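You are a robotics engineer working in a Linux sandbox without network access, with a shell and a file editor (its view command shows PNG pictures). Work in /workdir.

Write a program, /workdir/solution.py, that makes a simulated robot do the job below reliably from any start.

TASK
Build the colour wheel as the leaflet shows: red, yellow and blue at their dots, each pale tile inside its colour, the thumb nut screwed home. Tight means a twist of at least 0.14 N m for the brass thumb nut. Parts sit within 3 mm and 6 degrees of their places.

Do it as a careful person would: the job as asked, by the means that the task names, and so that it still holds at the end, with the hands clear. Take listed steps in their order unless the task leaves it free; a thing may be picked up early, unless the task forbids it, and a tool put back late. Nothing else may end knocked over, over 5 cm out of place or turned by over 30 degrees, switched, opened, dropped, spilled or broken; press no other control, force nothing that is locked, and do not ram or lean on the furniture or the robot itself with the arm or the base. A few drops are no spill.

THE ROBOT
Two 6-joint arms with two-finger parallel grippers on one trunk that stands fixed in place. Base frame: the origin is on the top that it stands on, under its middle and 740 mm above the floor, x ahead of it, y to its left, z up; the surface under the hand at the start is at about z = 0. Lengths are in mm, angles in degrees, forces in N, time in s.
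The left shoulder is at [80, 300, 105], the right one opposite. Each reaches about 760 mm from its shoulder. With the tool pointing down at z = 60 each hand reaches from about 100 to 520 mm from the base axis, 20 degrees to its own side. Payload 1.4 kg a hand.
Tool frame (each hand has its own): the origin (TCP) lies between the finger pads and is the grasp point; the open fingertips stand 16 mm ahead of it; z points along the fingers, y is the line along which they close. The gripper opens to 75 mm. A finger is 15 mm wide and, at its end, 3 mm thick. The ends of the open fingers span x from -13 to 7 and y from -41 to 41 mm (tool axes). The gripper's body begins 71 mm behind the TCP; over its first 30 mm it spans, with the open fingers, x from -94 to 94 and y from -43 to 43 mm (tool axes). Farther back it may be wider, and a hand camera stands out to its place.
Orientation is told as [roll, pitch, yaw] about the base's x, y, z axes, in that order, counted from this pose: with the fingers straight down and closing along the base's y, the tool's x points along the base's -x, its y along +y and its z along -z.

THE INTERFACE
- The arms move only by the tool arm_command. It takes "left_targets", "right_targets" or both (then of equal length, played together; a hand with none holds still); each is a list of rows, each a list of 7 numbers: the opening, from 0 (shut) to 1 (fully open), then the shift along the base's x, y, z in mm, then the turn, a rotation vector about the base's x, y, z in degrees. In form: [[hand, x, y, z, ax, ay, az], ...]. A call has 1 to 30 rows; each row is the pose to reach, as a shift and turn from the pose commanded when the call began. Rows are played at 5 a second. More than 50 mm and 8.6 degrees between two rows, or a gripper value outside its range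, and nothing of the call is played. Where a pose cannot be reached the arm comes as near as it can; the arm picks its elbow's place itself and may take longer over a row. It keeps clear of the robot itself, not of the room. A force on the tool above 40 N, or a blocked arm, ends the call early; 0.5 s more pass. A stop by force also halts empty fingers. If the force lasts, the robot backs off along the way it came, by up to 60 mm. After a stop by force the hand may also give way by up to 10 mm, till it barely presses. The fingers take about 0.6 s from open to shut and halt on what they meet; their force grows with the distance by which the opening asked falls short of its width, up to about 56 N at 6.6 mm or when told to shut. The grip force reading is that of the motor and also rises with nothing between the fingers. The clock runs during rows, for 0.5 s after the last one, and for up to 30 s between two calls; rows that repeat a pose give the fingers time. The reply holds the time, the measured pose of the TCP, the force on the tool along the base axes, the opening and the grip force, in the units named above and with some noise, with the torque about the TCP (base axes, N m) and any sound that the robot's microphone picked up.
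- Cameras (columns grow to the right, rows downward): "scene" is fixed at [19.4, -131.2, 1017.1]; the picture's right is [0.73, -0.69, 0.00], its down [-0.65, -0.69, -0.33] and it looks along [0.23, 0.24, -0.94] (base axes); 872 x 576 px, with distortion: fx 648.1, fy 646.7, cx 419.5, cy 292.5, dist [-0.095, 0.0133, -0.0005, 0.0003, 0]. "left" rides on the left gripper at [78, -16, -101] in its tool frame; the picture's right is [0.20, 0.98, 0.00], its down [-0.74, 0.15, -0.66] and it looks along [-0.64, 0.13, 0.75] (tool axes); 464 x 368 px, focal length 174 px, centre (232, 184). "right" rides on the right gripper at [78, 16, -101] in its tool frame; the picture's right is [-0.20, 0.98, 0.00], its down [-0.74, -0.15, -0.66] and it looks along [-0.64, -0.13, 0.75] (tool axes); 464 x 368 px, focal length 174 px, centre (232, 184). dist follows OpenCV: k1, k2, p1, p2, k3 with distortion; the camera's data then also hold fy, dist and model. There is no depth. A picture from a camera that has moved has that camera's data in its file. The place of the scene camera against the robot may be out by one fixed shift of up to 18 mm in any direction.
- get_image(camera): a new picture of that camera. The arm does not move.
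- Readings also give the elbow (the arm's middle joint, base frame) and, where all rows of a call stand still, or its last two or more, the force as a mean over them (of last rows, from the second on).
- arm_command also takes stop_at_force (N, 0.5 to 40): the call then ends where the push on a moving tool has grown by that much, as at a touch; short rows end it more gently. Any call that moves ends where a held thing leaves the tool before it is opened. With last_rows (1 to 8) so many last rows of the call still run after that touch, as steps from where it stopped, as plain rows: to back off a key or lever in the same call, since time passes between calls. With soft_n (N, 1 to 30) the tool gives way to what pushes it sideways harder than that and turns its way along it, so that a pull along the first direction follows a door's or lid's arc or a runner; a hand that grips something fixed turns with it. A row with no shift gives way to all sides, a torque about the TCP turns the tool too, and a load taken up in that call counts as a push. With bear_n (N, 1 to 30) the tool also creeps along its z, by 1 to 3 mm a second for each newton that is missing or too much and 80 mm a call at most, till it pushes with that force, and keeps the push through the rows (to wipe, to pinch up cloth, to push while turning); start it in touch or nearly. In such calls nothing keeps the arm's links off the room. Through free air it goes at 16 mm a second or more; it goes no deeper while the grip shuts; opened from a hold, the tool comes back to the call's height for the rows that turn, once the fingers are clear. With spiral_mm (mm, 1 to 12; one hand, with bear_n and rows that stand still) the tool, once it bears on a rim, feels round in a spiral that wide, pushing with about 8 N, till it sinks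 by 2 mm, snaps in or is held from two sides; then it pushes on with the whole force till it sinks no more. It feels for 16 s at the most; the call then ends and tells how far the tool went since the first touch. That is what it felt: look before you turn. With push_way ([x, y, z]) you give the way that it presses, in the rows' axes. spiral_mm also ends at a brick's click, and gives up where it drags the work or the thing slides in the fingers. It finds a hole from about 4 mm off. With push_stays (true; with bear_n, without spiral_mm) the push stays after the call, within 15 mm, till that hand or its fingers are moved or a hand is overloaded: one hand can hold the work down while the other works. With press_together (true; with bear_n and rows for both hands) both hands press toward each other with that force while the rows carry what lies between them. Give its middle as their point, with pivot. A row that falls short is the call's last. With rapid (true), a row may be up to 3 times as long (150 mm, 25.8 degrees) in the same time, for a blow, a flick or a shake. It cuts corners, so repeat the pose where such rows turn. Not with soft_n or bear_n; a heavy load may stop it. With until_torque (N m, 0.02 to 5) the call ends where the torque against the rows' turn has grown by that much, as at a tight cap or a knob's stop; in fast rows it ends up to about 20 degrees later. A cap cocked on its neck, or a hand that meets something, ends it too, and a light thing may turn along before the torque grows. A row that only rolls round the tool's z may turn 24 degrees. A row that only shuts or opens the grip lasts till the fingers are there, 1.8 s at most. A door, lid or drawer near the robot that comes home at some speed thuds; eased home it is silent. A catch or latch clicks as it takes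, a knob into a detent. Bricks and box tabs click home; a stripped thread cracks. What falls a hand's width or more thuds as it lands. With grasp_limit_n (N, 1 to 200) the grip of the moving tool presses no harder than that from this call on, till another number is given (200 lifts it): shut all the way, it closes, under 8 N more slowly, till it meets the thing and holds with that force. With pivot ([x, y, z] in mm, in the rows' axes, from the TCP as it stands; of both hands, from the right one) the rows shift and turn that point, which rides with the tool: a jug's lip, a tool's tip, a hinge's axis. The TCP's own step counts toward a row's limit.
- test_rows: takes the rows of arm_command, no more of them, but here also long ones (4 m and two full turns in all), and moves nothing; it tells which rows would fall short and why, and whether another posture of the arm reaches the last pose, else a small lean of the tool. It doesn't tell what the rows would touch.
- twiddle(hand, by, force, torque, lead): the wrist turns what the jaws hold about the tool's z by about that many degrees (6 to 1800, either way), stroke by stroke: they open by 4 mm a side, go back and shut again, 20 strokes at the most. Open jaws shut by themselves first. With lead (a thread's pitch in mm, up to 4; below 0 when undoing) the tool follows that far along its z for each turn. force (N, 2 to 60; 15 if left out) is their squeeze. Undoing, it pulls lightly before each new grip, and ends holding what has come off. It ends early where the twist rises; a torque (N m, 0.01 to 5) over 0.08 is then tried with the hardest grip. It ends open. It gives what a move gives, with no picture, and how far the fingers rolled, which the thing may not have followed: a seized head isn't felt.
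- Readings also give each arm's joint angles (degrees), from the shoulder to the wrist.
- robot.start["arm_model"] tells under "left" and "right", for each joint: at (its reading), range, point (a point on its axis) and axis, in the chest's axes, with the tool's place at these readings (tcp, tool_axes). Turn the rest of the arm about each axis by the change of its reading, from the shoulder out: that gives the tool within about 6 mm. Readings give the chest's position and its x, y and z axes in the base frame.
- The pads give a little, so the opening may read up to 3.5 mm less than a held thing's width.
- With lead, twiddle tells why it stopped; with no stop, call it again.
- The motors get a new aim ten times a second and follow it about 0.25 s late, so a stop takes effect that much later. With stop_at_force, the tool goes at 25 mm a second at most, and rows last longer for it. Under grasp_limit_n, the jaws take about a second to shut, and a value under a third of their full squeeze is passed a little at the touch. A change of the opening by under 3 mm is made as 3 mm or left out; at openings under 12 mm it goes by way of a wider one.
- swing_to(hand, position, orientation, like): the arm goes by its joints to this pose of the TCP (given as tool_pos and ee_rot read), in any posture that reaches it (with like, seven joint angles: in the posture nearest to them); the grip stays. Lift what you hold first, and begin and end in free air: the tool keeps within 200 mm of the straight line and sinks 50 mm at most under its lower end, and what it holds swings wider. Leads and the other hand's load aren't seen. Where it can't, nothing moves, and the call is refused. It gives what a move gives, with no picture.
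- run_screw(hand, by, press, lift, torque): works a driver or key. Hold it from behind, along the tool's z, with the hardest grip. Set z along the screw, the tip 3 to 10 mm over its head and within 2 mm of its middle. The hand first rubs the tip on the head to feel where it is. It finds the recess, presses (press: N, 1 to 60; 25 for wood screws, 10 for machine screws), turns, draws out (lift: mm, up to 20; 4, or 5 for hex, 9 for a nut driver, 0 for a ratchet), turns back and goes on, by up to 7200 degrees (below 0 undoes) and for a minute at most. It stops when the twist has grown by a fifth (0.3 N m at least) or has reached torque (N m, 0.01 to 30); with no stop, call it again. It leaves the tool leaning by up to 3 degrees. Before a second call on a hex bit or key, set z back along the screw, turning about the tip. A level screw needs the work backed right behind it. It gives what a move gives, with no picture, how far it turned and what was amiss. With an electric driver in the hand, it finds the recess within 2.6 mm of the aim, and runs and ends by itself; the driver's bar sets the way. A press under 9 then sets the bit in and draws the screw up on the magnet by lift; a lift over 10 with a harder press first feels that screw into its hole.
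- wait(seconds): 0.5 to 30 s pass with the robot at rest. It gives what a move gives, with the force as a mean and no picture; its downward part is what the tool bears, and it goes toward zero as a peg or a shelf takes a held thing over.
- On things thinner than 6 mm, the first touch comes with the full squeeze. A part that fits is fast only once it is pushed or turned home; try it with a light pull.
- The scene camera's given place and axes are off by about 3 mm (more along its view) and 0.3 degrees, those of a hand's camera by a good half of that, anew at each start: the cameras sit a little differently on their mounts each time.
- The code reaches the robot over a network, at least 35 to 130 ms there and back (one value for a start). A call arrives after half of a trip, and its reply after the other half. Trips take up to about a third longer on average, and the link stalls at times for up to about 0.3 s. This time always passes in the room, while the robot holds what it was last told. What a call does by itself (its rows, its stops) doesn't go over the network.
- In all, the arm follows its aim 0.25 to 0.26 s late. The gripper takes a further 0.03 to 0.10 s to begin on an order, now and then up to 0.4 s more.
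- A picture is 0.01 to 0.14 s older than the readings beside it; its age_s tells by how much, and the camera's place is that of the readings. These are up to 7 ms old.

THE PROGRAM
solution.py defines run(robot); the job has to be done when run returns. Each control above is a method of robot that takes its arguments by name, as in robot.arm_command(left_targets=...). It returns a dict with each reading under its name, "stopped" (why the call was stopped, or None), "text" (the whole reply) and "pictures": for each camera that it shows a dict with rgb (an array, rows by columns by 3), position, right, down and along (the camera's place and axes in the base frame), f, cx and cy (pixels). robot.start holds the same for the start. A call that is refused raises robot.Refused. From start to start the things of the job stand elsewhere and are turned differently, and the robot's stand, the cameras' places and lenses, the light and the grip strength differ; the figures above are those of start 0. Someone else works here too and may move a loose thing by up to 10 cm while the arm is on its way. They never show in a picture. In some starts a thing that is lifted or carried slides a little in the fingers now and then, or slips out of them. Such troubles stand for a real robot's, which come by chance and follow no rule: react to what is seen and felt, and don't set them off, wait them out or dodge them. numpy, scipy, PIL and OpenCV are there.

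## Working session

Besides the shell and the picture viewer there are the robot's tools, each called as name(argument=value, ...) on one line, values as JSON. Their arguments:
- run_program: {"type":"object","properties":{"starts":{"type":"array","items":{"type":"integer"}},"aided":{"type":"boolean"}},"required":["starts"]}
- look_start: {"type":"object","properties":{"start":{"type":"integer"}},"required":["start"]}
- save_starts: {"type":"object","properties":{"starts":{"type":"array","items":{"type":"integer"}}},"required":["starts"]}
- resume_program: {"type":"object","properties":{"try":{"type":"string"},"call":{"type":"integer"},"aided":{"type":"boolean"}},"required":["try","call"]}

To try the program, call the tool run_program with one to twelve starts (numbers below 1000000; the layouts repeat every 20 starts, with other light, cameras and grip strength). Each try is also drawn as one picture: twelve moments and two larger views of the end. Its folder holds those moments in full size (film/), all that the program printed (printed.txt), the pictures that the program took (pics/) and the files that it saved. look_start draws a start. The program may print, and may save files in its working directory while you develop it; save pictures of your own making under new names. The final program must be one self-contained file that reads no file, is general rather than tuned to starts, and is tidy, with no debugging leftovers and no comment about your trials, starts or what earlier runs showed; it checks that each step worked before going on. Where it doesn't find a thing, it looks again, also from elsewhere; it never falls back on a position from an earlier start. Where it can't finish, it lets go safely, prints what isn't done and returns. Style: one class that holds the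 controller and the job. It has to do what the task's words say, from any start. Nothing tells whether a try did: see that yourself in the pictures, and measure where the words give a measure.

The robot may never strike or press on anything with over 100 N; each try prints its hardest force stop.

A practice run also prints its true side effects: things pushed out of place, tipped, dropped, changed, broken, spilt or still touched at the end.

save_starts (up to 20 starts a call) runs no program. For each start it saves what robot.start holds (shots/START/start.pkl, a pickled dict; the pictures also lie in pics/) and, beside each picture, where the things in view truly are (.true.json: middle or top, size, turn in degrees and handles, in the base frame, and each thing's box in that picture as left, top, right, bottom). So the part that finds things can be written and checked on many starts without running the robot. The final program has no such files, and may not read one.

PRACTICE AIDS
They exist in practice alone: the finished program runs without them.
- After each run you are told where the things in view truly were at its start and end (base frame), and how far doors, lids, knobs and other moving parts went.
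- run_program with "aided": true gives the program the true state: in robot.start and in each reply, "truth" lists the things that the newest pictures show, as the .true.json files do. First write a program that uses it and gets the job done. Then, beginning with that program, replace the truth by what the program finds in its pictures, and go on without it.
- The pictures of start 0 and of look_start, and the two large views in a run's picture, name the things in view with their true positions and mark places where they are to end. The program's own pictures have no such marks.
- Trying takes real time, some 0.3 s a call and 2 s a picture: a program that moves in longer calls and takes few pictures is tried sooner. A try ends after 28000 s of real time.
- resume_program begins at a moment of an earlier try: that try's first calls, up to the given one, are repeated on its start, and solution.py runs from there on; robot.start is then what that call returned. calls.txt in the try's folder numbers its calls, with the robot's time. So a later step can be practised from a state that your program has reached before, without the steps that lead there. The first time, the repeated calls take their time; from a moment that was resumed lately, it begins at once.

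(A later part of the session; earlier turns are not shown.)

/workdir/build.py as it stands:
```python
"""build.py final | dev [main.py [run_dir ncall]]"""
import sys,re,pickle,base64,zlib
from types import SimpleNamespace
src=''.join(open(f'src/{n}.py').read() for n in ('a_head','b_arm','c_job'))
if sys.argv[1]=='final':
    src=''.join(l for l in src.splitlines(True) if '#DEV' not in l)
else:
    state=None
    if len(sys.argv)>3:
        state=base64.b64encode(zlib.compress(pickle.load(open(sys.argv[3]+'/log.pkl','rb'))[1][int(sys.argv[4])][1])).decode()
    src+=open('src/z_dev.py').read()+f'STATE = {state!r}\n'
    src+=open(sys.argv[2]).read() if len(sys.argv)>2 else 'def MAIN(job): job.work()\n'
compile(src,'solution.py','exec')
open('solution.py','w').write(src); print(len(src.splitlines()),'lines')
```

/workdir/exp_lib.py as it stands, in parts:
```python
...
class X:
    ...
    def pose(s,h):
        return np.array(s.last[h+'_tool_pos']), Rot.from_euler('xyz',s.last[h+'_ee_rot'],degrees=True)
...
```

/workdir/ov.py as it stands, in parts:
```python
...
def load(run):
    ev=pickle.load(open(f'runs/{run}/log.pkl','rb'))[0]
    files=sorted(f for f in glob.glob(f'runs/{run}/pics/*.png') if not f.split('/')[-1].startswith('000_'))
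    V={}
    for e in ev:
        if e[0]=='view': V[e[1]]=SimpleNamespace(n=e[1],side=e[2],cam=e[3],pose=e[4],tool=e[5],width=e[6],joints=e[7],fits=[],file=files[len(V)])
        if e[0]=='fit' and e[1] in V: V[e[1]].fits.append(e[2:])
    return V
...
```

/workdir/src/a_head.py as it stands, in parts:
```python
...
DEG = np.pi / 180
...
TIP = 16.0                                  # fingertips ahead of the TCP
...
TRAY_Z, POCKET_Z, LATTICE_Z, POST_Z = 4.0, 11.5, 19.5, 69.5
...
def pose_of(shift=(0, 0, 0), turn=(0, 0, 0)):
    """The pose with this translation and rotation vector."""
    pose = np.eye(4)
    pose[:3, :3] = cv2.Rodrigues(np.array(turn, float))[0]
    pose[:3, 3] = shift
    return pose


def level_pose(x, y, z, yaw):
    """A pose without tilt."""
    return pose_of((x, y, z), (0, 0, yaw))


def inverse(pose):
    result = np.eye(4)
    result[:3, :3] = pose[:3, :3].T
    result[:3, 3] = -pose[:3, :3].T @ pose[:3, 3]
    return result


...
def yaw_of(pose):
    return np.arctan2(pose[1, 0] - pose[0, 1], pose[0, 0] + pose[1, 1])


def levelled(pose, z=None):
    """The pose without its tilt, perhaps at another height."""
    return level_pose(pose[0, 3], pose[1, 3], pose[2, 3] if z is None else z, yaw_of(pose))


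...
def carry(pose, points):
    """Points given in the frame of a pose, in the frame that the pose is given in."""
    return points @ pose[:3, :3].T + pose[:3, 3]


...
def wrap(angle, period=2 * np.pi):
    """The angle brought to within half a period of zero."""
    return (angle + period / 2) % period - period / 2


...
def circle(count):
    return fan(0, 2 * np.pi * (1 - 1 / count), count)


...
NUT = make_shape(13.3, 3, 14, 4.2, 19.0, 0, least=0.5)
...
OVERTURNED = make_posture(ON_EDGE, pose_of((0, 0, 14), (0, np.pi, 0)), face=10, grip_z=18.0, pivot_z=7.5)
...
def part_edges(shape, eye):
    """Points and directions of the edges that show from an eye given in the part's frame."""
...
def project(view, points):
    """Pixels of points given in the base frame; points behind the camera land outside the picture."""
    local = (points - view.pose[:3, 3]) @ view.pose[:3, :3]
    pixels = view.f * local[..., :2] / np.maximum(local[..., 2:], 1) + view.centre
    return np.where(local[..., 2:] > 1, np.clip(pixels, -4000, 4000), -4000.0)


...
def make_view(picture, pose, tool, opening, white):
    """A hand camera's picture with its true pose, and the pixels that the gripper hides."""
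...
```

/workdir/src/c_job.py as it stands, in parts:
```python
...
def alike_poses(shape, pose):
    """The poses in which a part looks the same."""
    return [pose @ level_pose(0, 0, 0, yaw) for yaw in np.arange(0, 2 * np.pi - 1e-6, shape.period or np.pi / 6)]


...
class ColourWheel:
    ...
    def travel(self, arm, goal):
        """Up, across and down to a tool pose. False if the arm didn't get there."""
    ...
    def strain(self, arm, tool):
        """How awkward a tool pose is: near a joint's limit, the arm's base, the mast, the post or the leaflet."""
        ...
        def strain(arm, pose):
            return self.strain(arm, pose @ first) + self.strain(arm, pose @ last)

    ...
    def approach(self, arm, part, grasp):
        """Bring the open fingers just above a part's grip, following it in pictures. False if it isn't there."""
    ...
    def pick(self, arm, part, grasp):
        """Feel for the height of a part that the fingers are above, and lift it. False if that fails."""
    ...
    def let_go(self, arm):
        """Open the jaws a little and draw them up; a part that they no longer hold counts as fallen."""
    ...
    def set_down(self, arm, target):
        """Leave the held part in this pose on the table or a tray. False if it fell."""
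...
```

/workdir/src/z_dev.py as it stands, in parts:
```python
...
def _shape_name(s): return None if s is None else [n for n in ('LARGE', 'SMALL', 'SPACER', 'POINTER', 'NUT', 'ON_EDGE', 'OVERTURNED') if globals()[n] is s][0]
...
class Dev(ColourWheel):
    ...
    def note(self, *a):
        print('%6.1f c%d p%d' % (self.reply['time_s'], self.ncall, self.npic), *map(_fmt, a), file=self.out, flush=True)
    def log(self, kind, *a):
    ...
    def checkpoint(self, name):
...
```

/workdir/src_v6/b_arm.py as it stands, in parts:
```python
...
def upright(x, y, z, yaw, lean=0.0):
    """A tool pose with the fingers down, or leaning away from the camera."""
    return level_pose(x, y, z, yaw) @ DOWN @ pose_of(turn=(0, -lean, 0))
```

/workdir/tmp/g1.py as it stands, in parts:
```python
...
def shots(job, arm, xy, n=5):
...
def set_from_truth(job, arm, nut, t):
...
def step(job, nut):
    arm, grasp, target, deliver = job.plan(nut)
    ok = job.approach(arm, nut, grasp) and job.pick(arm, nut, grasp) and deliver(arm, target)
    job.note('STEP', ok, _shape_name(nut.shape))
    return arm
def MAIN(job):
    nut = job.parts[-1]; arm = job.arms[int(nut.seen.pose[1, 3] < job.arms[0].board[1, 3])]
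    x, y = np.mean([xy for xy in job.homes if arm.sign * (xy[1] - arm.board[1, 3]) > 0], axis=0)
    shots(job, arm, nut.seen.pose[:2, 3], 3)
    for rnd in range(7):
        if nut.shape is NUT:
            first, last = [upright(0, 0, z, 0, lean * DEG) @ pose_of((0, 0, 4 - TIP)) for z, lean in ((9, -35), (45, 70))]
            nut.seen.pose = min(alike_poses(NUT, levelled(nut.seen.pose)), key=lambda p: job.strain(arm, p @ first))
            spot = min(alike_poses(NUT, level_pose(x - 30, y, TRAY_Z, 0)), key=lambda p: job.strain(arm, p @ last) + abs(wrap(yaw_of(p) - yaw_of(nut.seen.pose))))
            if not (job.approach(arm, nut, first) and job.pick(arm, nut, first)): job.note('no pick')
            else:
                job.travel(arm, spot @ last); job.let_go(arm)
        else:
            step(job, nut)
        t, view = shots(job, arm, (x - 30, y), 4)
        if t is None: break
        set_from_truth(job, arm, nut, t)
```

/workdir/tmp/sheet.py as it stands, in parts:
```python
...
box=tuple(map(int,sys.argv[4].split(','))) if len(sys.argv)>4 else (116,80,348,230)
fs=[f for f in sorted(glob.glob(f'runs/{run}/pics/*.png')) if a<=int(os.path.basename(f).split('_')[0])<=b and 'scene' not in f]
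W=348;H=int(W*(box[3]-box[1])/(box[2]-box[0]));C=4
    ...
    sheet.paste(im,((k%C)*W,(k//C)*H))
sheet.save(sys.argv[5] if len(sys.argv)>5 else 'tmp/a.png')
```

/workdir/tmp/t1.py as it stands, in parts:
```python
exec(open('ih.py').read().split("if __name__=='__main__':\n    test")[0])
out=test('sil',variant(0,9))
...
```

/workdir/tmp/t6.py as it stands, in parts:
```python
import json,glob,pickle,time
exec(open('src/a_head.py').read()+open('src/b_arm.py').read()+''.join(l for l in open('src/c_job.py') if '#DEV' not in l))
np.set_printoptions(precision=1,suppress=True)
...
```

```bash
cd /workdir && grep -v "ease miss" runs/027_start3001/notes.txt | cut -c1-260
```

```text
 745.7 c330 p115 SHOT {'name': 'brass thumb nut', 'centre': [447.0, -346.0, 11.0], 'size': [28.0, 28.0, 14.0], 'yaw': 96.0, 'tilt': 0, 'foot_top_z': [4.0, 18.0]}
 747.8 c332 p116 SHOT {'name': 'brass thumb nut', 'centre': [447.0, -346.0, 11.0], 'size': [28.0, 28.0, 14.0], 'yaw': 96.0, 'tilt': 0, 'foot_top_z': [4.0, 18.0]}
 750.2 c334 p117 SHOT {'name': 'brass thumb nut', 'centre': [447.0, -346.0, 11.0], 'size': [28.0, 28.0, 14.0], 'yaw': 96.0, 'tilt': 0, 'foot_top_z': [4.0, 18.0]}
 754.5 c336 p118 refit 0.84 55 [0.04 -3.63 1.62] z 5.63 tilt 0.07 [43.18 0.73 0.62 0.00] 0.31
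 758.1 c338 p119 refit 0.84 55 [-0.33 0.47 0.20] z 5.83 tilt 0.04 [43.77 0.72 0.66 0.00] 0.54
 765.0 c341 p119 shut 26.60 touched True z 4.84 seen 5.83 off [0.53 -0.43 -0.15]
 766.6 c343 p120 grip 0.68 37 change [0.13 -0.12 -0.02 0.91 0.03 1.27] at [-5.80 -0.12 19.14] loose 0.78 [-4.07 -0.01 16.98] [0.00 0.00 0.08] true dz -0.5 tilt 1
 780.3 c348 p121 SHOT {'name': 'brass thumb nut', 'centre': [324.0, -274.0, 11.0], 'size': [28.0, 28.0, 14.0], 'yaw': 65.0, 'tilt': 0, 'foot_top_z': [4.0, 18.0]}
 782.4 c350 p122 SHOT {'name': 'brass thumb nut', 'centre': [324.0, -274.0, 11.0], 'size': [28.0, 28.0, 14.0], 'yaw': 65.0, 'tilt': 0, 'foot_top_z': [4.0, 18.0]}
 785.0 c352 p123 SHOT {'name': 'brass thumb nut', 'centre': [324.0, -274.0, 11.0], 'size': [28.0, 28.0, 14.0], 'yaw': 65.0, 'tilt': 0, 'foot_top_z': [4.0, 18.0]}
 788.1 c354 p124 SHOT {'name': 'brass thumb nut', 'centre': [324.0, -274.0, 11.0], 'size': [28.0, 28.0, 14.0], 'yaw': 65.0, 'tilt': 0, 'foot_top_z': [4.0, 18.0]}
 791.3 c356 p125 SHOT {'name': 'brass thumb nut', 'centre': [324.0, -274.0, 11.0], 'size': [28.0, 28.0, 14.0], 'yaw': 65.0, 'tilt': 0, 'foot_top_z': [4.0, 18.0]}
 791.3 c356 p125 TRUTHFIT NUT 0.89 75 [320.46 -276.26 2.83] -0.00 [41.32 0.77 0.52 0.00]
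 799.2 c359 p126 refit 0.69 55 [1.50 -5.30 1.27] z 4.10 tilt 0.07 [43.16 0.72 0.67 0.00] 0.50
 802.8 c361 p127 refit 0.71 55 [-0.75 1.37 1.74] z 5.84 tilt 0.06 [44.88 0.68 0.72 0.00] 1.30
 809.8 c364 p127 shut 26.60 touched True z 6.78 seen 5.84 off [-0.29 -0.66 0.09]
 811.6 c365 p127 STOPPED stopped in row 5 (right hand): the held thing left the tool; the commanded pose is now the measured one
 811.6 c366 p128 LOST thumb nut 0.00 [320.49 -275.48 32.54]
 814.5 c368 p128 no pick
 822.0 c371 p129 SHOT {'name': 'brass thumb nut', 'centre': [324.0, -273.0, 11.0], 'size': [28.0, 28.0, 14.0], 'yaw': 70.0, 'tilt': 0, 'foot_top_z': [4.0, 18.0]}
 824.6 c373 p130 SHOT {'name': 'brass thumb nut', 'centre': [324.0, -273.0, 11.0], 'size': [28.0, 28.0, 14.0], 'yaw': 70.0, 'tilt': 0, 'foot_top_z': [4.0, 18.0]}
 826.9 c375 p131 SHOT {'name': 'brass thumb nut', 'centre': [324.0, -273.0, 11.0], 'size': [28.0, 28.0, 14.0], 'yaw': 70.0, 'tilt': 0, 'foot_top_z': [4.0, 18.0]}
 829.4 c377 p132 SHOT {'name': 'brass thumb nut', 'centre': [324.0, -273.0, 11.0], 'size': [28.0, 28.0, 14.0], 'yaw': 70.0, 'tilt': 0, 'foot_top_z': [4.0, 18.0]}
 832.2 c379 p133 SHOT {'name': 'brass thumb nut', 'centre': [324.0, -273.0, 11.0], 'size': [28.0, 28.0, 14.0], 'yaw': 70.0, 'tilt': 0, 'foot_top_z': [4.0, 18.0]}
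 832.2 c379 p133 TRUTHFIT NUT 0.84 75 [320.71 -275.47 4.16] 0.00 [41.50 0.76 0.50 0.00]
 839.9 c382 p134 refit 0.76 55 [1.28 -5.03 0.98] z 5.14 tilt 0.02 [44.03 0.71 0.74 0.00] 0.61
 843.5 c384 p135 refit 0.71 55 [-0.45 0.95 1.20] z 6.35 tilt 0.08 [43.95 0.68 0.72 0.00] 1.21
 850.5 c387 p135 shut 26.50 touched True z 6.69 seen 6.35 off [0.04 0.22 0.48]
 852.1 c389 p136 grip 0.71 38 change [-0.33 -0.03 0.24 0.56 0.03 0.78] at [-4.51 -0.03 18.95] loose 0.84 [-3.78 -0.00 20.23] [-0.08 5.97 -1.86] true dz -2.5 tilt 1
 866.8 c394 p137 SHOT {'name': 'brass thumb nut', 'centre': [321.0, -273.0, 11.0], 'size': [28.0, 28.0, 14.0], 'yaw': 14.0, 'tilt': 0, 'foot_top_z': [4.0, 18.0]}
 869.4 c396 p138 SHOT {'name': 'brass thumb nut', 'centre': [321.0, -273.0, 11.0], 'size': [28.0, 28.0, 14.0], 'yaw': 14.0, 'tilt': 0, 'foot_top_z': [4.0, 18.0]}
 871.7 c398 p139 SHOT {'name': 'brass thumb nut', 'centre': [321.0, -273.0, 11.0], 'size': [28.0, 28.0, 14.0], 'yaw': 14.0, 'tilt': 0, 'foot_top_z': [4.0, 18.0]}
 874.0 c400 p140 SHOT {'name': 'brass thumb nut', 'centre': [321.0, -273.0, 11.0], 'size': [28.0, 28.0, 14.0], 'yaw': 14.0, 'tilt': 0, 'foot_top_z': [4.0, 18.0]}
 876.2 c402 p141 SHOT {'name': 'brass thumb nut', 'centre': [321.0, -273.0, 11.0], 'size': [28.0, 28.0, 14.0], 'yaw': 14.0, 'tilt': 0, 'foot_top_z': [4.0, 18.0]}
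 876.2 c402 p141 TRUTHFIT NUT 0.79 75 [318.20 -275.56 3.23] 0.00 [41.33 0.79 0.50 0.00]
 883.9 c405 p142 refit 0.69 55 [1.37 -5.02 1.49] z 4.72 tilt 0.08 [44.41 0.70 0.76 0.00] 0.80
 887.5 c407 p143 refit 0.73 55 [-0.13 1.21 1.17] z 5.89 tilt 0.06 [43.92 0.69 0.70 0.00] 1.14
 894.4 c410 p143 shut 26.00 touched True z 6.89 seen 5.89 off [1.27 -0.15 0.28]
 896.0 c412 p144 grip 0.78 37 change [-0.88 -0.09 0.58 0.86 0.01 1.21] at [-4.99 -0.09 18.45] loose 0.89 [-4.92 -0.12 19.42] [-0.08 2.85 -1.77] true dz -3.4 tilt 1
 910.4 c417 p145 SHOT {'name': 'brass thumb nut', 'centre': [321.0, -273.0, 11.0], 'size': [28.0, 28.0, 14.0], 'yaw': -43.0, 'tilt': 0, 'foot_top_z': [4.0, 18.0]}
 912.7 c419 p146 SHOT {'name': 'brass thumb nut', 'centre': [321.0, -273.0, 11.0], 'size': [28.0, 28.0, 14.0], 'yaw': -43.0, 'tilt': 0, 'foot_top_z': [4.0, 18.0]}
 914.9 c421 p147 SHOT {'name': 'brass thumb nut', 'centre': [321.0, -273.0, 11.0], 'size': [28.0, 28.0, 14.0], 'yaw': -43.0, 'tilt': 0, 'foot_top_z': [4.0, 18.0]}
 917.2 c423 p148 SHOT {'name': 'brass thumb nut', 'centre': [321.0, -273.0, 11.0], 'size': [28.0, 28.0, 14.0], 'yaw': -43.0, 'tilt': 0, 'foot_top_z': [4.0, 18.0]}
 919.6 c425 p149 SHOT {'name': 'brass thumb nut', 'centre': [321.0, -273.0, 11.0], 'size': [28.0, 28.0, 14.0], 'yaw': -43.0, 'tilt': 0, 'foot_top_z': [4.0, 18.0]}
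 919.6 c425 p149 TRUTHFIT NUT 0.88 75 [318.39 -273.70 2.59] 0.00 [41.48 0.78 0.48 0.00]
 927.4 c428 p150 refit 0.75 55 [0.00 -4.13 1.28] z 3.87 tilt 0.04 [44.58 0.72 0.78 0.00] 0.55
 931.0 c430 p151 refit 0.67 55 [0.39 0.98 2.03] z 5.90 tilt 0.08 [44.69 0.67 0.82 0.00] 1.70
 938.0 c433 p151 shut 26.20 touched True z 5.40 seen 5.90 off [1.08 0.11 0.11]
 939.6 c435 p152 grip 0.81 37 change [-0.66 -0.09 0.48 1.04 0.03 1.47] at [-5.16 -0.09 18.65] loose 0.81 [-4.46 -0.09 19.02] [-0.08 3.57 -1.75] true dz -1.8 tilt 1
 954.0 c440 p153 SHOT {'name': 'brass thumb nut', 'centre': [322.0, -273.0, 11.0], 'size': [28.0, 28.0, 14.0], 'yaw': -102.0, 'tilt': 0, 'foot_top_z': [4.0, 18.0]}
 957.0 c442 p154 SHOT {'name': 'brass thumb nut', 'centre': [322.0, -273.0, 11.0], 'size': [28.0, 28.0, 14.0], 'yaw': -102.0, 'tilt': 0, 'foot_top_z': [4.0, 18.0]}
 959.1 c444 p155 SHOT {'name': 'brass thumb nut', 'centre': [322.0, -273.0, 11.0], 'size': [28.0, 28.0, 14.0], 'yaw': -102.0, 'tilt': 0, 'foot_top_z': [4.0, 18.0]}
 962.3 c446 p156 SHOT {'name': 'brass thumb nut', 'centre': [322.0, -273.0, 11.0], 'size': [28.0, 28.0, 14.0], 'yaw': -102.0, 'tilt': 0, 'foot_top_z': [4.0, 18.0]}
 964.6 c448 p157 SHOT {'name': 'brass thumb nut', 'centre': [322.0, -273.0, 11.0], 'size': [28.0, 28.0, 14.0], 'yaw': -102.0, 'tilt': 0, 'foot_top_z': [4.0, 18.0]}
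 964.6 c448 p157 TRUTHFIT NUT 0.92 76 [319.27 -273.78 2.84] 0.00 [41.11 0.77 0.52 0.00]
 972.4 c451 p158 refit 0.73 55 [-0.02 -4.09 1.46] z 4.30 tilt 0.06 [44.19 0.73 0.63 0.00] 0.44
 976.0 c453 p159 refit 0.74 53 [-0.04 0.83 0.73] z 5.03 tilt 0.10 [44.27 0.70 0.73 0.00] 0.96
 983.0 c456 p159 shut 26.20 touched True z 5.49 seen 5.03 off [0.73 1.20 -0.91]
 984.6 c458 p160 grip 0.71 38 change [-0.54 -0.07 0.43 1.01 0.04 1.42] at [-5.60 -0.07 19.66] loose 0.81 [-4.35 -0.02 19.35] [-0.04 3.65 -1.24] true dz -1.4 tilt 0
 999.3 c463 p161 SHOT {'name': 'brass thumb nut', 'centre': [319.0, -274.0, 11.0], 'size': [28.0, 28.0, 14.0], 'yaw': -163.0, 'tilt': 0, 'foot_top_z': [4.0, 18.0]}
1001.4 c465 p162 SHOT {'name': 'brass thumb nut', 'centre': [319.0, -274.0, 11.0], 'size': [28.0, 28.0, 14.0], 'yaw': -163.0, 'tilt': 0, 'foot_top_z': [4.0, 18.0]}
1004.1 c467 p163 SHOT {'name': 'brass thumb nut', 'centre': [319.0, -274.0, 11.0], 'size': [28.0, 28.0, 14.0], 'yaw': -163.0, 'tilt': 0, 'foot_top_z': [4.0, 18.0]}
1006.5 c469 p164 SHOT {'name': 'brass thumb nut', 'centre': [319.0, -274.0, 11.0], 'size': [28.0, 28.0, 14.0], 'yaw': -163.0, 'tilt': 0, 'foot_top_z': [4.0, 18.0]}
1009.2 c471 p165 SHOT {'name': 'brass thumb nut', 'centre': [319.0, -274.0, 11.0], 'size': [28.0, 28.0, 14.0], 'yaw': -163.0, 'tilt': 0, 'foot_top_z': [4.0, 18.0]}
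1009.2 c471 p165 TRUTHFIT NUT 0.88 75 [315.99 -275.96 3.53] -0.00 [40.90 0.79 0.44 0.00]
1016.9 c474 p166 refit 0.71 55 [0.83 -4.77 1.59] z 5.11 tilt 0.08 [44.34 0.71 0.70 0.00] 0.74
1020.5 c476 p167 refit 0.71 55 [-0.09 0.69 1.04] z 6.15 tilt 0.05 [44.28 0.69 0.77 0.00] 1.01
1027.5 c479 p167 shut 26.20 touched True z 5.51 seen 6.15 off [-0.12 -0.01 0.60]
1029.1 c481 p168 grip 0.84 38 change [-0.16 -0.10 0.17 1.12 0.04 1.58] at [-4.50 -0.10 18.90] loose 0.84 [-3.29 -0.07 18.81] [-0.10 4.37 -1.93] true dz -1.4 tilt 1
1043.6 c486 p169 SHOT {'name': 'brass thumb nut', 'centre': [323.0, -277.0, 11.0], 'size': [28.0, 28.0, 14.0], 'yaw': 139.0, 'tilt': 0, 'foot_top_z': [4.0, 18.0]}
1045.7 c488 p170 SHOT {'name': 'brass thumb nut', 'centre': [323.0, -277.0, 11.0], 'size': [28.0, 28.0, 14.0], 'yaw': 139.0, 'tilt': 0, 'foot_top_z': [4.0, 18.0]}
1047.8 c490 p171 SHOT {'name': 'brass thumb nut', 'centre': [323.0, -277.0, 11.0], 'size': [28.0, 28.0, 14.0], 'yaw': 139.0, 'tilt': 0, 'foot_top_z': [4.0, 18.0]}
1050.8 c492 p172 SHOT {'name': 'brass thumb nut', 'centre': [323.0, -277.0, 11.0], 'size': [28.0, 28.0, 14.0], 'yaw': 139.0, 'tilt': 0, 'foot_top_z': [4.0, 18.0]}
1053.9 c494 p173 SHOT {'name': 'brass thumb nut', 'centre': [323.0, -277.0, 11.0], 'size': [28.0, 28.0, 14.0], 'yaw': 139.0, 'tilt': 0, 'foot_top_z': [4.0, 18.0]}
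1053.9 c494 p173 TRUTHFIT NUT 0.93 74 [319.82 -277.84 2.87] 0.00 [40.68 0.78 0.50 0.00]
1053.9 c494 p173 END real 200.53
```

View /workdir/runs/027_start3001/film.png

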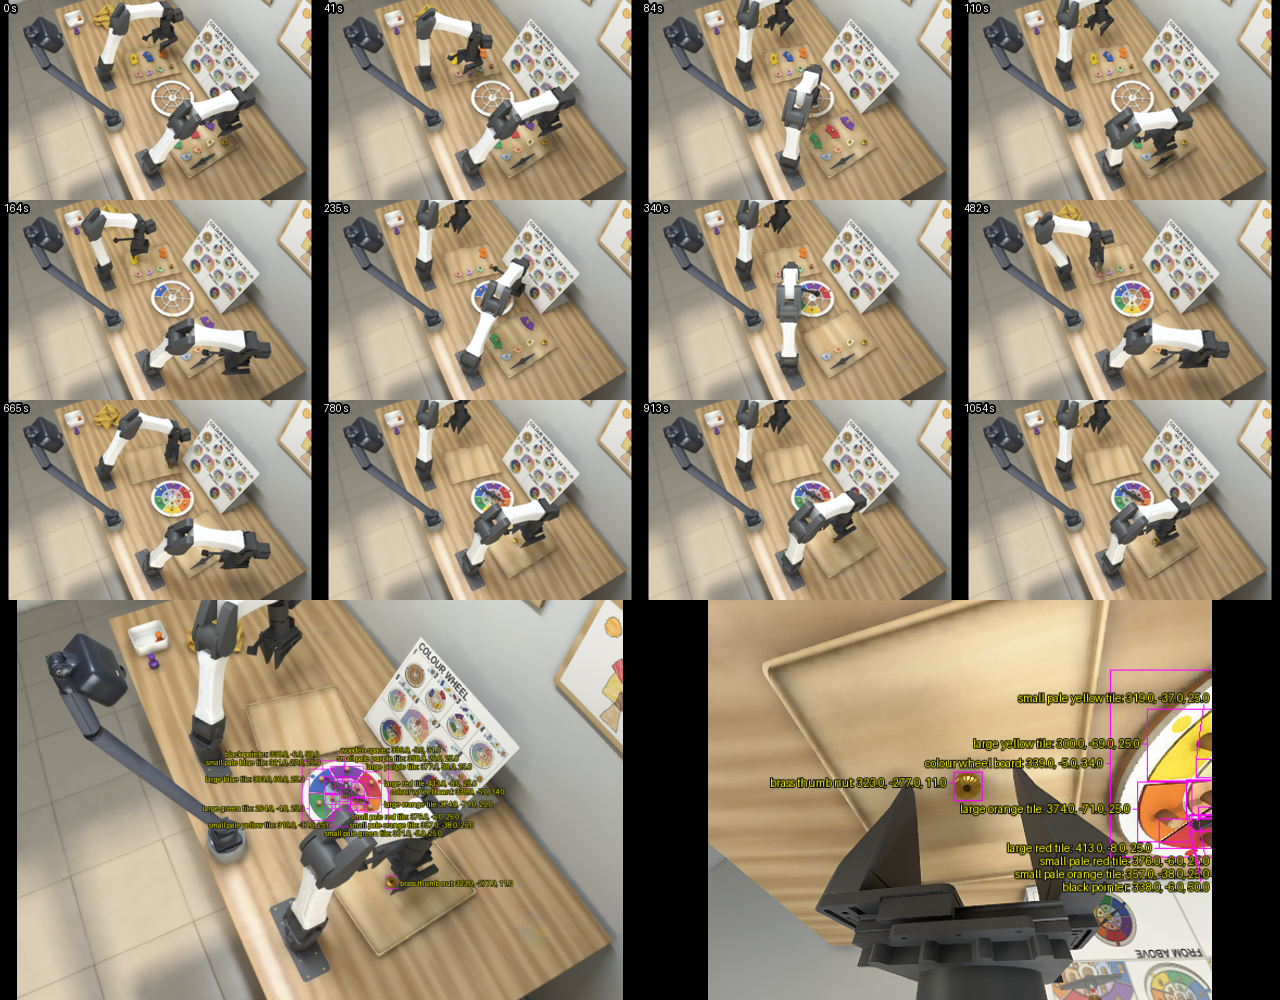

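```bash
cd /workdir && cat > tmp/crop.py <<'E'
"""crop.py run : crops round the true nut in every picture"""
import sys,pickle,glob
exec(open('src/a_head.py').read()+open('src/b_arm.py').read())
def loadall(run):
    ev,st,hist=pickle.load(open(f'runs/{run}/log.pkl','rb'))
    files=sorted(f for f in glob.glob(f'runs/{run}/pics/*.png') if 'scene' not in f and not f.split('/')[-1].startswith('000_'))
    views=[e for e in ev if e[0]=='view']
    files=files[-len(views):]; hist=hist[-len(views):]
    out=[]
    for e,f,T in zip(views,files,hist):
        T=T or []; T=T.get('things',[]) if isinstance(T,dict) else T
        t=next((t for t in T if 'nut' in t['name']),None)
        rgb=cv2.imread(f)[...,::-1].copy()
        out.append(SimpleNamespace(n=e[1],side=e[2],rgb=rgb,t=t,tool=e[5],width=e[6],view=make_view(dict(e[3],rgb=rgb),e[4],e[5],e[6]+1,e[3]['white']),fits=[x[2:] for x in ev if x[0]=='fit' and x[1]==e[1]]))
    return out
if __name__=='__main__':
    V=loadall(sys.argv[1]); ims=[]
    N=[int(a) for a in sys.argv[2:] if a[0]!='-']
    for v in V:
        if v.t is None or (N and v.n not in N): continue
        u=project(v.view,np.array(v.t['centre'],float)); h=32
        im=cv2.getRectSubPix(v.rgb,(2*h,2*h),tuple(map(float,u))); s=160/(2*h) if not N else 320/(2*h)
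        im=cv2.resize(im,None,fx=s,fy=s,interpolation=cv2.INTER_CUBIC)
        if '-m' in sys.argv:
            for f in v.fits:
                if f[0]:
                    P=project(v.view,carry(f[1],part_edges(globals()[f[0]],carry(inverse(f[1]),v.view.pose[:3,3]))[0]))
                    for p in (P-u+h)*s-.5: cv2.circle(im,tuple(np.round(p*8).astype(int)),9,(0,255,255),-1,cv2.LINE_AA,3)
        cv2.putText(im,f"{v.n} t{v.t['tilt']}",(3,14),0,.5,(255,0,0),1); ims.append(im)
    cols=8 if not N else 4
    ims+=[ims[0]*0]*(-len(ims)%cols)
    cv2.imwrite('tmp/a.png',np.vstack([np.hstack(ims[k:k+cols]) for k in range(0,len(ims),cols)])[...,::-1])
E
python3 tmp/crop.py 027_start3001; grep -n "" runs/027_start3001/calls.txt | sed -n '340,348p' | cut -c1-300
```

```text
340:340 763.8 s arm_command
341:341 765.0 s arm_command
342:342 766.6 s arm_command
343:343 766.8 s get_image
344:344 771.9 s arm_command
345:345 773.5 s arm_command
346:346 775.2 s arm_command
347:347 780.3 s arm_command
348:348 780.4 s get_image
```

View /workdir/tmp/a.png

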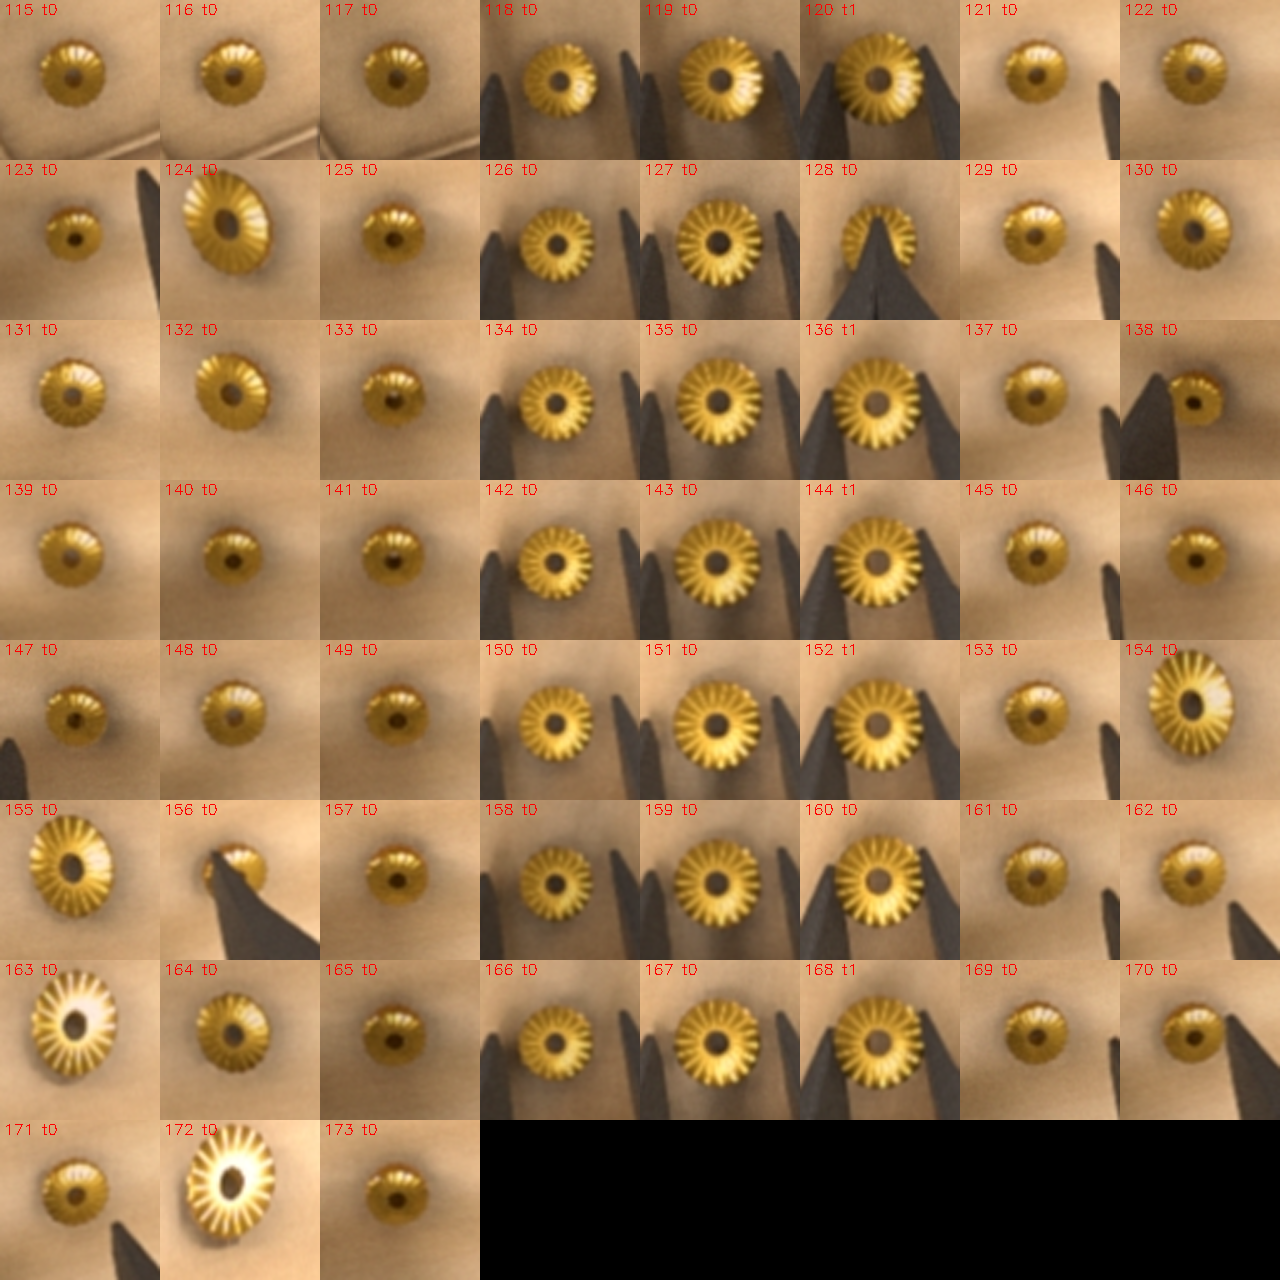

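```bash
cd /workdir && python3 - <<'E'
import pickle,numpy as np
np.set_printoptions(precision=1,suppress=True,linewidth=200)
ev=pickle.load(open('runs/027_start3001/log.pkl','rb'))[0]
for e in ev:
    if e[0]=='call' and (338<=e[1]<=347 or 360<=e[1]<=368):
        r=e[5]; rows=e[4]['right_targets']
        print(e[1],r['time_s'],len(rows),'open',round(rows[0][0],2),r['right_tool_pos'],r['right_ee_rot'],r['right_width'],r['right_gripper_force'],r['right_force'],r['stopped'],[k for k in r if 'sound' in k], r['text'][:0])
        if e[1] in(345,365): print(r['text'][:900])
E
```

```text
339 761.0 11 open 0.5 [447.8, -339.5, 23.7] [-0.9, 35.3, 88.9] 37.7 0.1 [-0.7, -0.5, 2.5] None [] 
340 763.8 11 open 0.5 [446.7, -339.6, 26.0] [-0.3, 35.3, 89.3] 37.7 0.0 [0.6, 0.0, -0.8] None [] 
341 765.0 2 open 0.0 [446.6, -339.6, 26.1] [-0.3, 35.4, 89.3] 26.6 59.9 [0.3, 0.4, -0.9] None [] 
342 766.6 5 open 0.0 [445.1, -340.5, 47.0] [1.0, 35.6, 90.1] 26.6 59.4 [-0.9, -0.8, -2.3] None [] 
344 771.9 22 open 0.0 [300.3, -309.6, 68.3] [1.2, -68.7, 58.9] 26.6 60.6 [0.5, -2.2, 14.7] None [] 
345 773.5 2 open 0.5 [299.4, -309.4, 68.6] [1.6, -68.5, 58.6] 37.7 0.1 [0.2, 0.3, 0.4] None [] 
time_s: 773.5
left_tool_pos: [332.4, 451.4, 119.2]
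left_ee_rot: [-2.0, 0.4, 21.7]
left_force: [-0.3, 0.2, -0.2]
left_mean force: [0.11, -0.29, -0.04]
left_ft_torque: [0.05, 0.04, 0.03]
left_width: 34.4
left_gripper_force: 0.1
left_joint angles: [-29.0, 19.0, 0.0, 83.7, 77.9, 88.1, -7.3]
left_elbow: [153.0, 350.9, 355.0]
right_tool_pos: [299.4, -309.4, 68.6]
right_ee_rot: [1.6, -68.5, 58.6]
right_force: [0.2, 0.3, 0.4]
right_mean force: [-0.08, 0.09, 0.51]
right_ft_torque: [0.0, 0.03, 0.0]
right_width: 37.7
right_gripper_force: 0.1
right_joint angles: [-37.2, 0.3, 0.0, 134.0, 64.1, 22.8, -109.2]
right_elbow: [77.0, -313.0, 369.2]
right joints allow a turn about the tool's z of: [240.0, 0.0]
chest position: [0.1, -0.2, 104.9]
chest axes: [[1.0, 0.0, 0.0], [0.0, 1.0, 0.0], [0.0, 0.0, 1.0]]
346 775.2 5 open 0.5 [298.5, -307.7, 94.7] [3.6, -68.5, 56.7] 37.7 0.0 [0.7, -0.5, -0.4] None [] 
347 780.3 22 open 1.0 [309.8, -297.3, 93.0] [0.4, 8.1, 0.2] 74.6 0.1 [-1.7, -0.3, -0.6] None [] 
360 802.8 14 open 0.5 [321.8, -266.7, 33.1] [-0.4, 34.8, 119.2] 37.7 0.0 [-0.3, -0.4, 0.3] None [] 
362 805.7 11 open 0.5 [322.7, -266.1, 24.8] [-1.0, 35.4, 119.0] 37.4 0.0 [-1.6, 0.2, 7.6] None [] 
363 808.5 11 open 0.5 [320.4, -267.8, 27.0] [-0.2, 35.1, 119.5] 37.7 0.1 [-0.1, -0.4, -0.1] None [] 
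364 809.8 2 open 0.0 [320.7, -267.6, 27.0] [-0.3, 35.1, 119.4] 26.6 60.4 [0.3, -0.1, 0.4] None [] 
365 811.6 5 open 0.0 [319.3, -269.0, 53.1] [0.9, 35.2, 120.2] 0.0 46.3 [0.5, 0.7, -1.6] stopped in row 5 (right hand): the held thing left the tool; the commanded pose is now the measured one [] 
time_s: 811.6
left_tool_pos: [332.3, 451.3, 119.0]
left_ee_rot: [-2.0, 0.5, 21.7]
left_force: [-0.1, -0.3, -1.2]
left_ft_torque: [0.04, 0.02, 0.01]
left_width: 34.4
left_gripper_force: 0.0
left_joint angles: [-29.1, 19.1, 0.0, 83.7, 77.9, 88.1, -7.3]
left_elbow: [153.0, 352.0, 355.0]
right_tool_pos: [319.3, -269.0, 53.1]
right_ee_rot: [0.9, 35.2, 120.2]
right_force: [0.5, 0.7, -1.6]
right_ft_torque: [0.02, -0.02, 0.0]
right_width: 0.0
right_gripper_force: 46.3
right_joint angles: [36.9, 3.5, 0.0, 131.7, 50.6, 124.8, -81.3]
right_elbow: [89.0, -277.9, 369.0]
right joints allow a turn about the tool's z of: [210.0, -30.0]
chest position: [0.1, -0.2, 104.9]
chest axes: [[1.0, 0.0, 0.0], [0.0, 1.0, 0.0], [0.0, 0.0, 1.0]]
stopped in row 5 (right hand): the held thing left the tool; the commanded pose is now the measured one
367 812.9 2 open 0.5 [319.5, -269.4, 52.9] [0.9, 35.2, 120.1] 37.9 0.1 [0.4, -0.2, 0.4] None [] 
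368 814.5 5 open 0.5 [317.5, -270.6, 79.3] [2.0, 35.3, 120.9] 37.9 0.1 [0.8, -0.6, -0.4] None [] 
```

```bash
cd /workdir && python3 - <<'E'
s=open('tmp/g1.py').read()
s=s[:s.index('def MAIN')]
open('tmp/glib.py','w').write(s)
open('tmp/g2.py','w').write(s+'''
def hands(z0, a0, z1, a1, yaw=0):
    return [upright(0, 0, z, yaw * DEG, lean * DEG) @ pose_of((0, 0, 4 - TIP)) for z, lean in ((z0, a0), (z1, a1))]
def spoil(job, arm, nut, x, y, drop=False):
    first, last = hands(10.5, -42, 14.5, 46) if nut.shape is NUT else hands(13.5, -38, 13, 42, 180)
    if drop: first, last = hands(10.5, -42, 50, 78)
    nut.seen.pose = min(alike_poses(nut.shape, levelled(nut.seen.pose)), key=lambda p: job.strain(arm, p @ first))
    spot = min(alike_poses(NUT, level_pose(x - 10, y, TRAY_Z, 0)), key=lambda p: job.strain(arm, p @ last) + abs(wrap(yaw_of(p) - yaw_of(nut.seen.pose))))
    if not (job.approach(arm, nut, first) and job.pick(arm, nut, first)): job.note('no pick')
    elif drop: job.travel(arm, spot @ last); job.let_go(arm)
    else: job.set_down(arm, spot @ last @ inverse(first))
def MAIN(job):
    nut = job.parts[-1]; arm = job.arms[int(nut.seen.pose[1, 3] < job.arms[0].board[1, 3])]
    x, y = np.mean([xy for xy in job.homes if arm.sign * (xy[1] - arm.board[1, 3]) > 0], axis=0)
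    back = False; tries = 0
    for rnd in range(10):
        back = nut.shape is OVERTURNED or (back and nut.shape is not NUT)
        job.checkpoint('round %d %s' % (rnd, _shape_name(nut.shape)))
        if back: step(job, nut); tries = 0
        else: spoil(job, arm, nut, x, y, nut.shape is NUT and tries >= 2); tries += 1
        t, view = shots(job, arm, (x - 30, y), 1)
        if t is None: break
        if t['tilt'] > 20: shots(job, arm, t['centre'][:2], 5)
        set_from_truth(job, arm, nut, t)
''')
E
python3 build.py dev tmp/g2.py runs/019_start3001 328
```

```text
1610 lines
```

resume_program(try="019_start3001", call=328, aided=true)

```text
start 3001: the program ran to its end; ended at 997 s after 117 calls; force stops 0; side effects: none; picture: runs/028_start3001/film.png
truly, at the start (base frame, mm): colour wheel board middle [339.0, -5.0, 34.0], turned -91.0 degrees; large red tile middle [333.0, -225.0, 18.0], turned -77.0 degrees; large orange tile middle [442.0, 314.0, 18.0], turned -111.0 degrees; large yellow tile middle [264.0, 343.0, 18.0], turned 71.0 degrees; large green tile middle [235.0, -233.0, 18.0], turned -91.0 degrees; large blue tile middle [349.0, 325.0, 18.0], turned -85.0 degrees; large purple tile middle [433.0, -216.0, 18.0], turned 101.0 degrees; small pale red tile middle [238.0, 226.0, 18.0], turned -69.0 degrees; small pale orange tile middle [312.0, -321.0, 18.0], turned 10.0 degrees; small pale yellow tile middle [382.0, -313.0, 18.0], turned -165.0 degrees; small pale green tile middle [370.0, 208.0, 18.0], turned -119.0 degrees; small pale blue tile middle [242.0, -328.0, 18.0], turned -15.0 degrees; small pale purple tile middle [305.0, 214.0, 18.0], turned 61.0 degrees; wooden spacer middle [437.0, 192.0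, 16.0], turned -99.0 degrees; black pointer middle [303.0, -380.0, 11.0], turned -85.0 degrees; brass thumb nut middle [447.0, -346.0, 11.0], turned 95.0 degrees
truly, at the end (base frame, mm): colour wheel board middle [339.0, -5.0, 34.0], turned -91.0 degrees; large red tile middle [413.0, -8.0, 25.0], turned -91.0 degrees; large orange tile middle [374.0, -71.0, 25.0], turned -152.0 degrees; large yellow tile middle [300.0, -69.0, 25.0], turned 149.0 degrees; large green tile middle [264.0, -4.0, 25.0], turned 88.0 degrees; large blue tile middle [303.0, 60.0, 25.0], turned 28.0 degrees; large purple tile middle [377.0, 58.0, 25.0], turned -32.0 degrees; small pale red tile middle [376.0, -6.0, 25.0], turned -91.0 degrees; small pale orange tile middle [357.0, -38.0, 25.0], turned -150.0 degrees; small pale yellow tile middle [319.0, -37.0, 25.0], turned 149.0 degrees; small pale green tile middle [301.0, -5.0, 25.0], turned 89.0 degrees; small pale blue tile middle [321.0, 27.0, 25.0], turned 28.0 degrees; small pale purple tile middle [358.0, 26.0, 25.0], turned -32.0 degrees; wooden spacer middle [339.0, -5.0, 31.0], turned -104.0 degrees; black pointer middle [338.0, -6.0, 50.0], turned -152.0 degrees; brass thumb nut middle [479.0, -300.0, 11.0], turned 92.0 degrees
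The thumb nut isn't in the fingers.
time 997.3 placed 14
```

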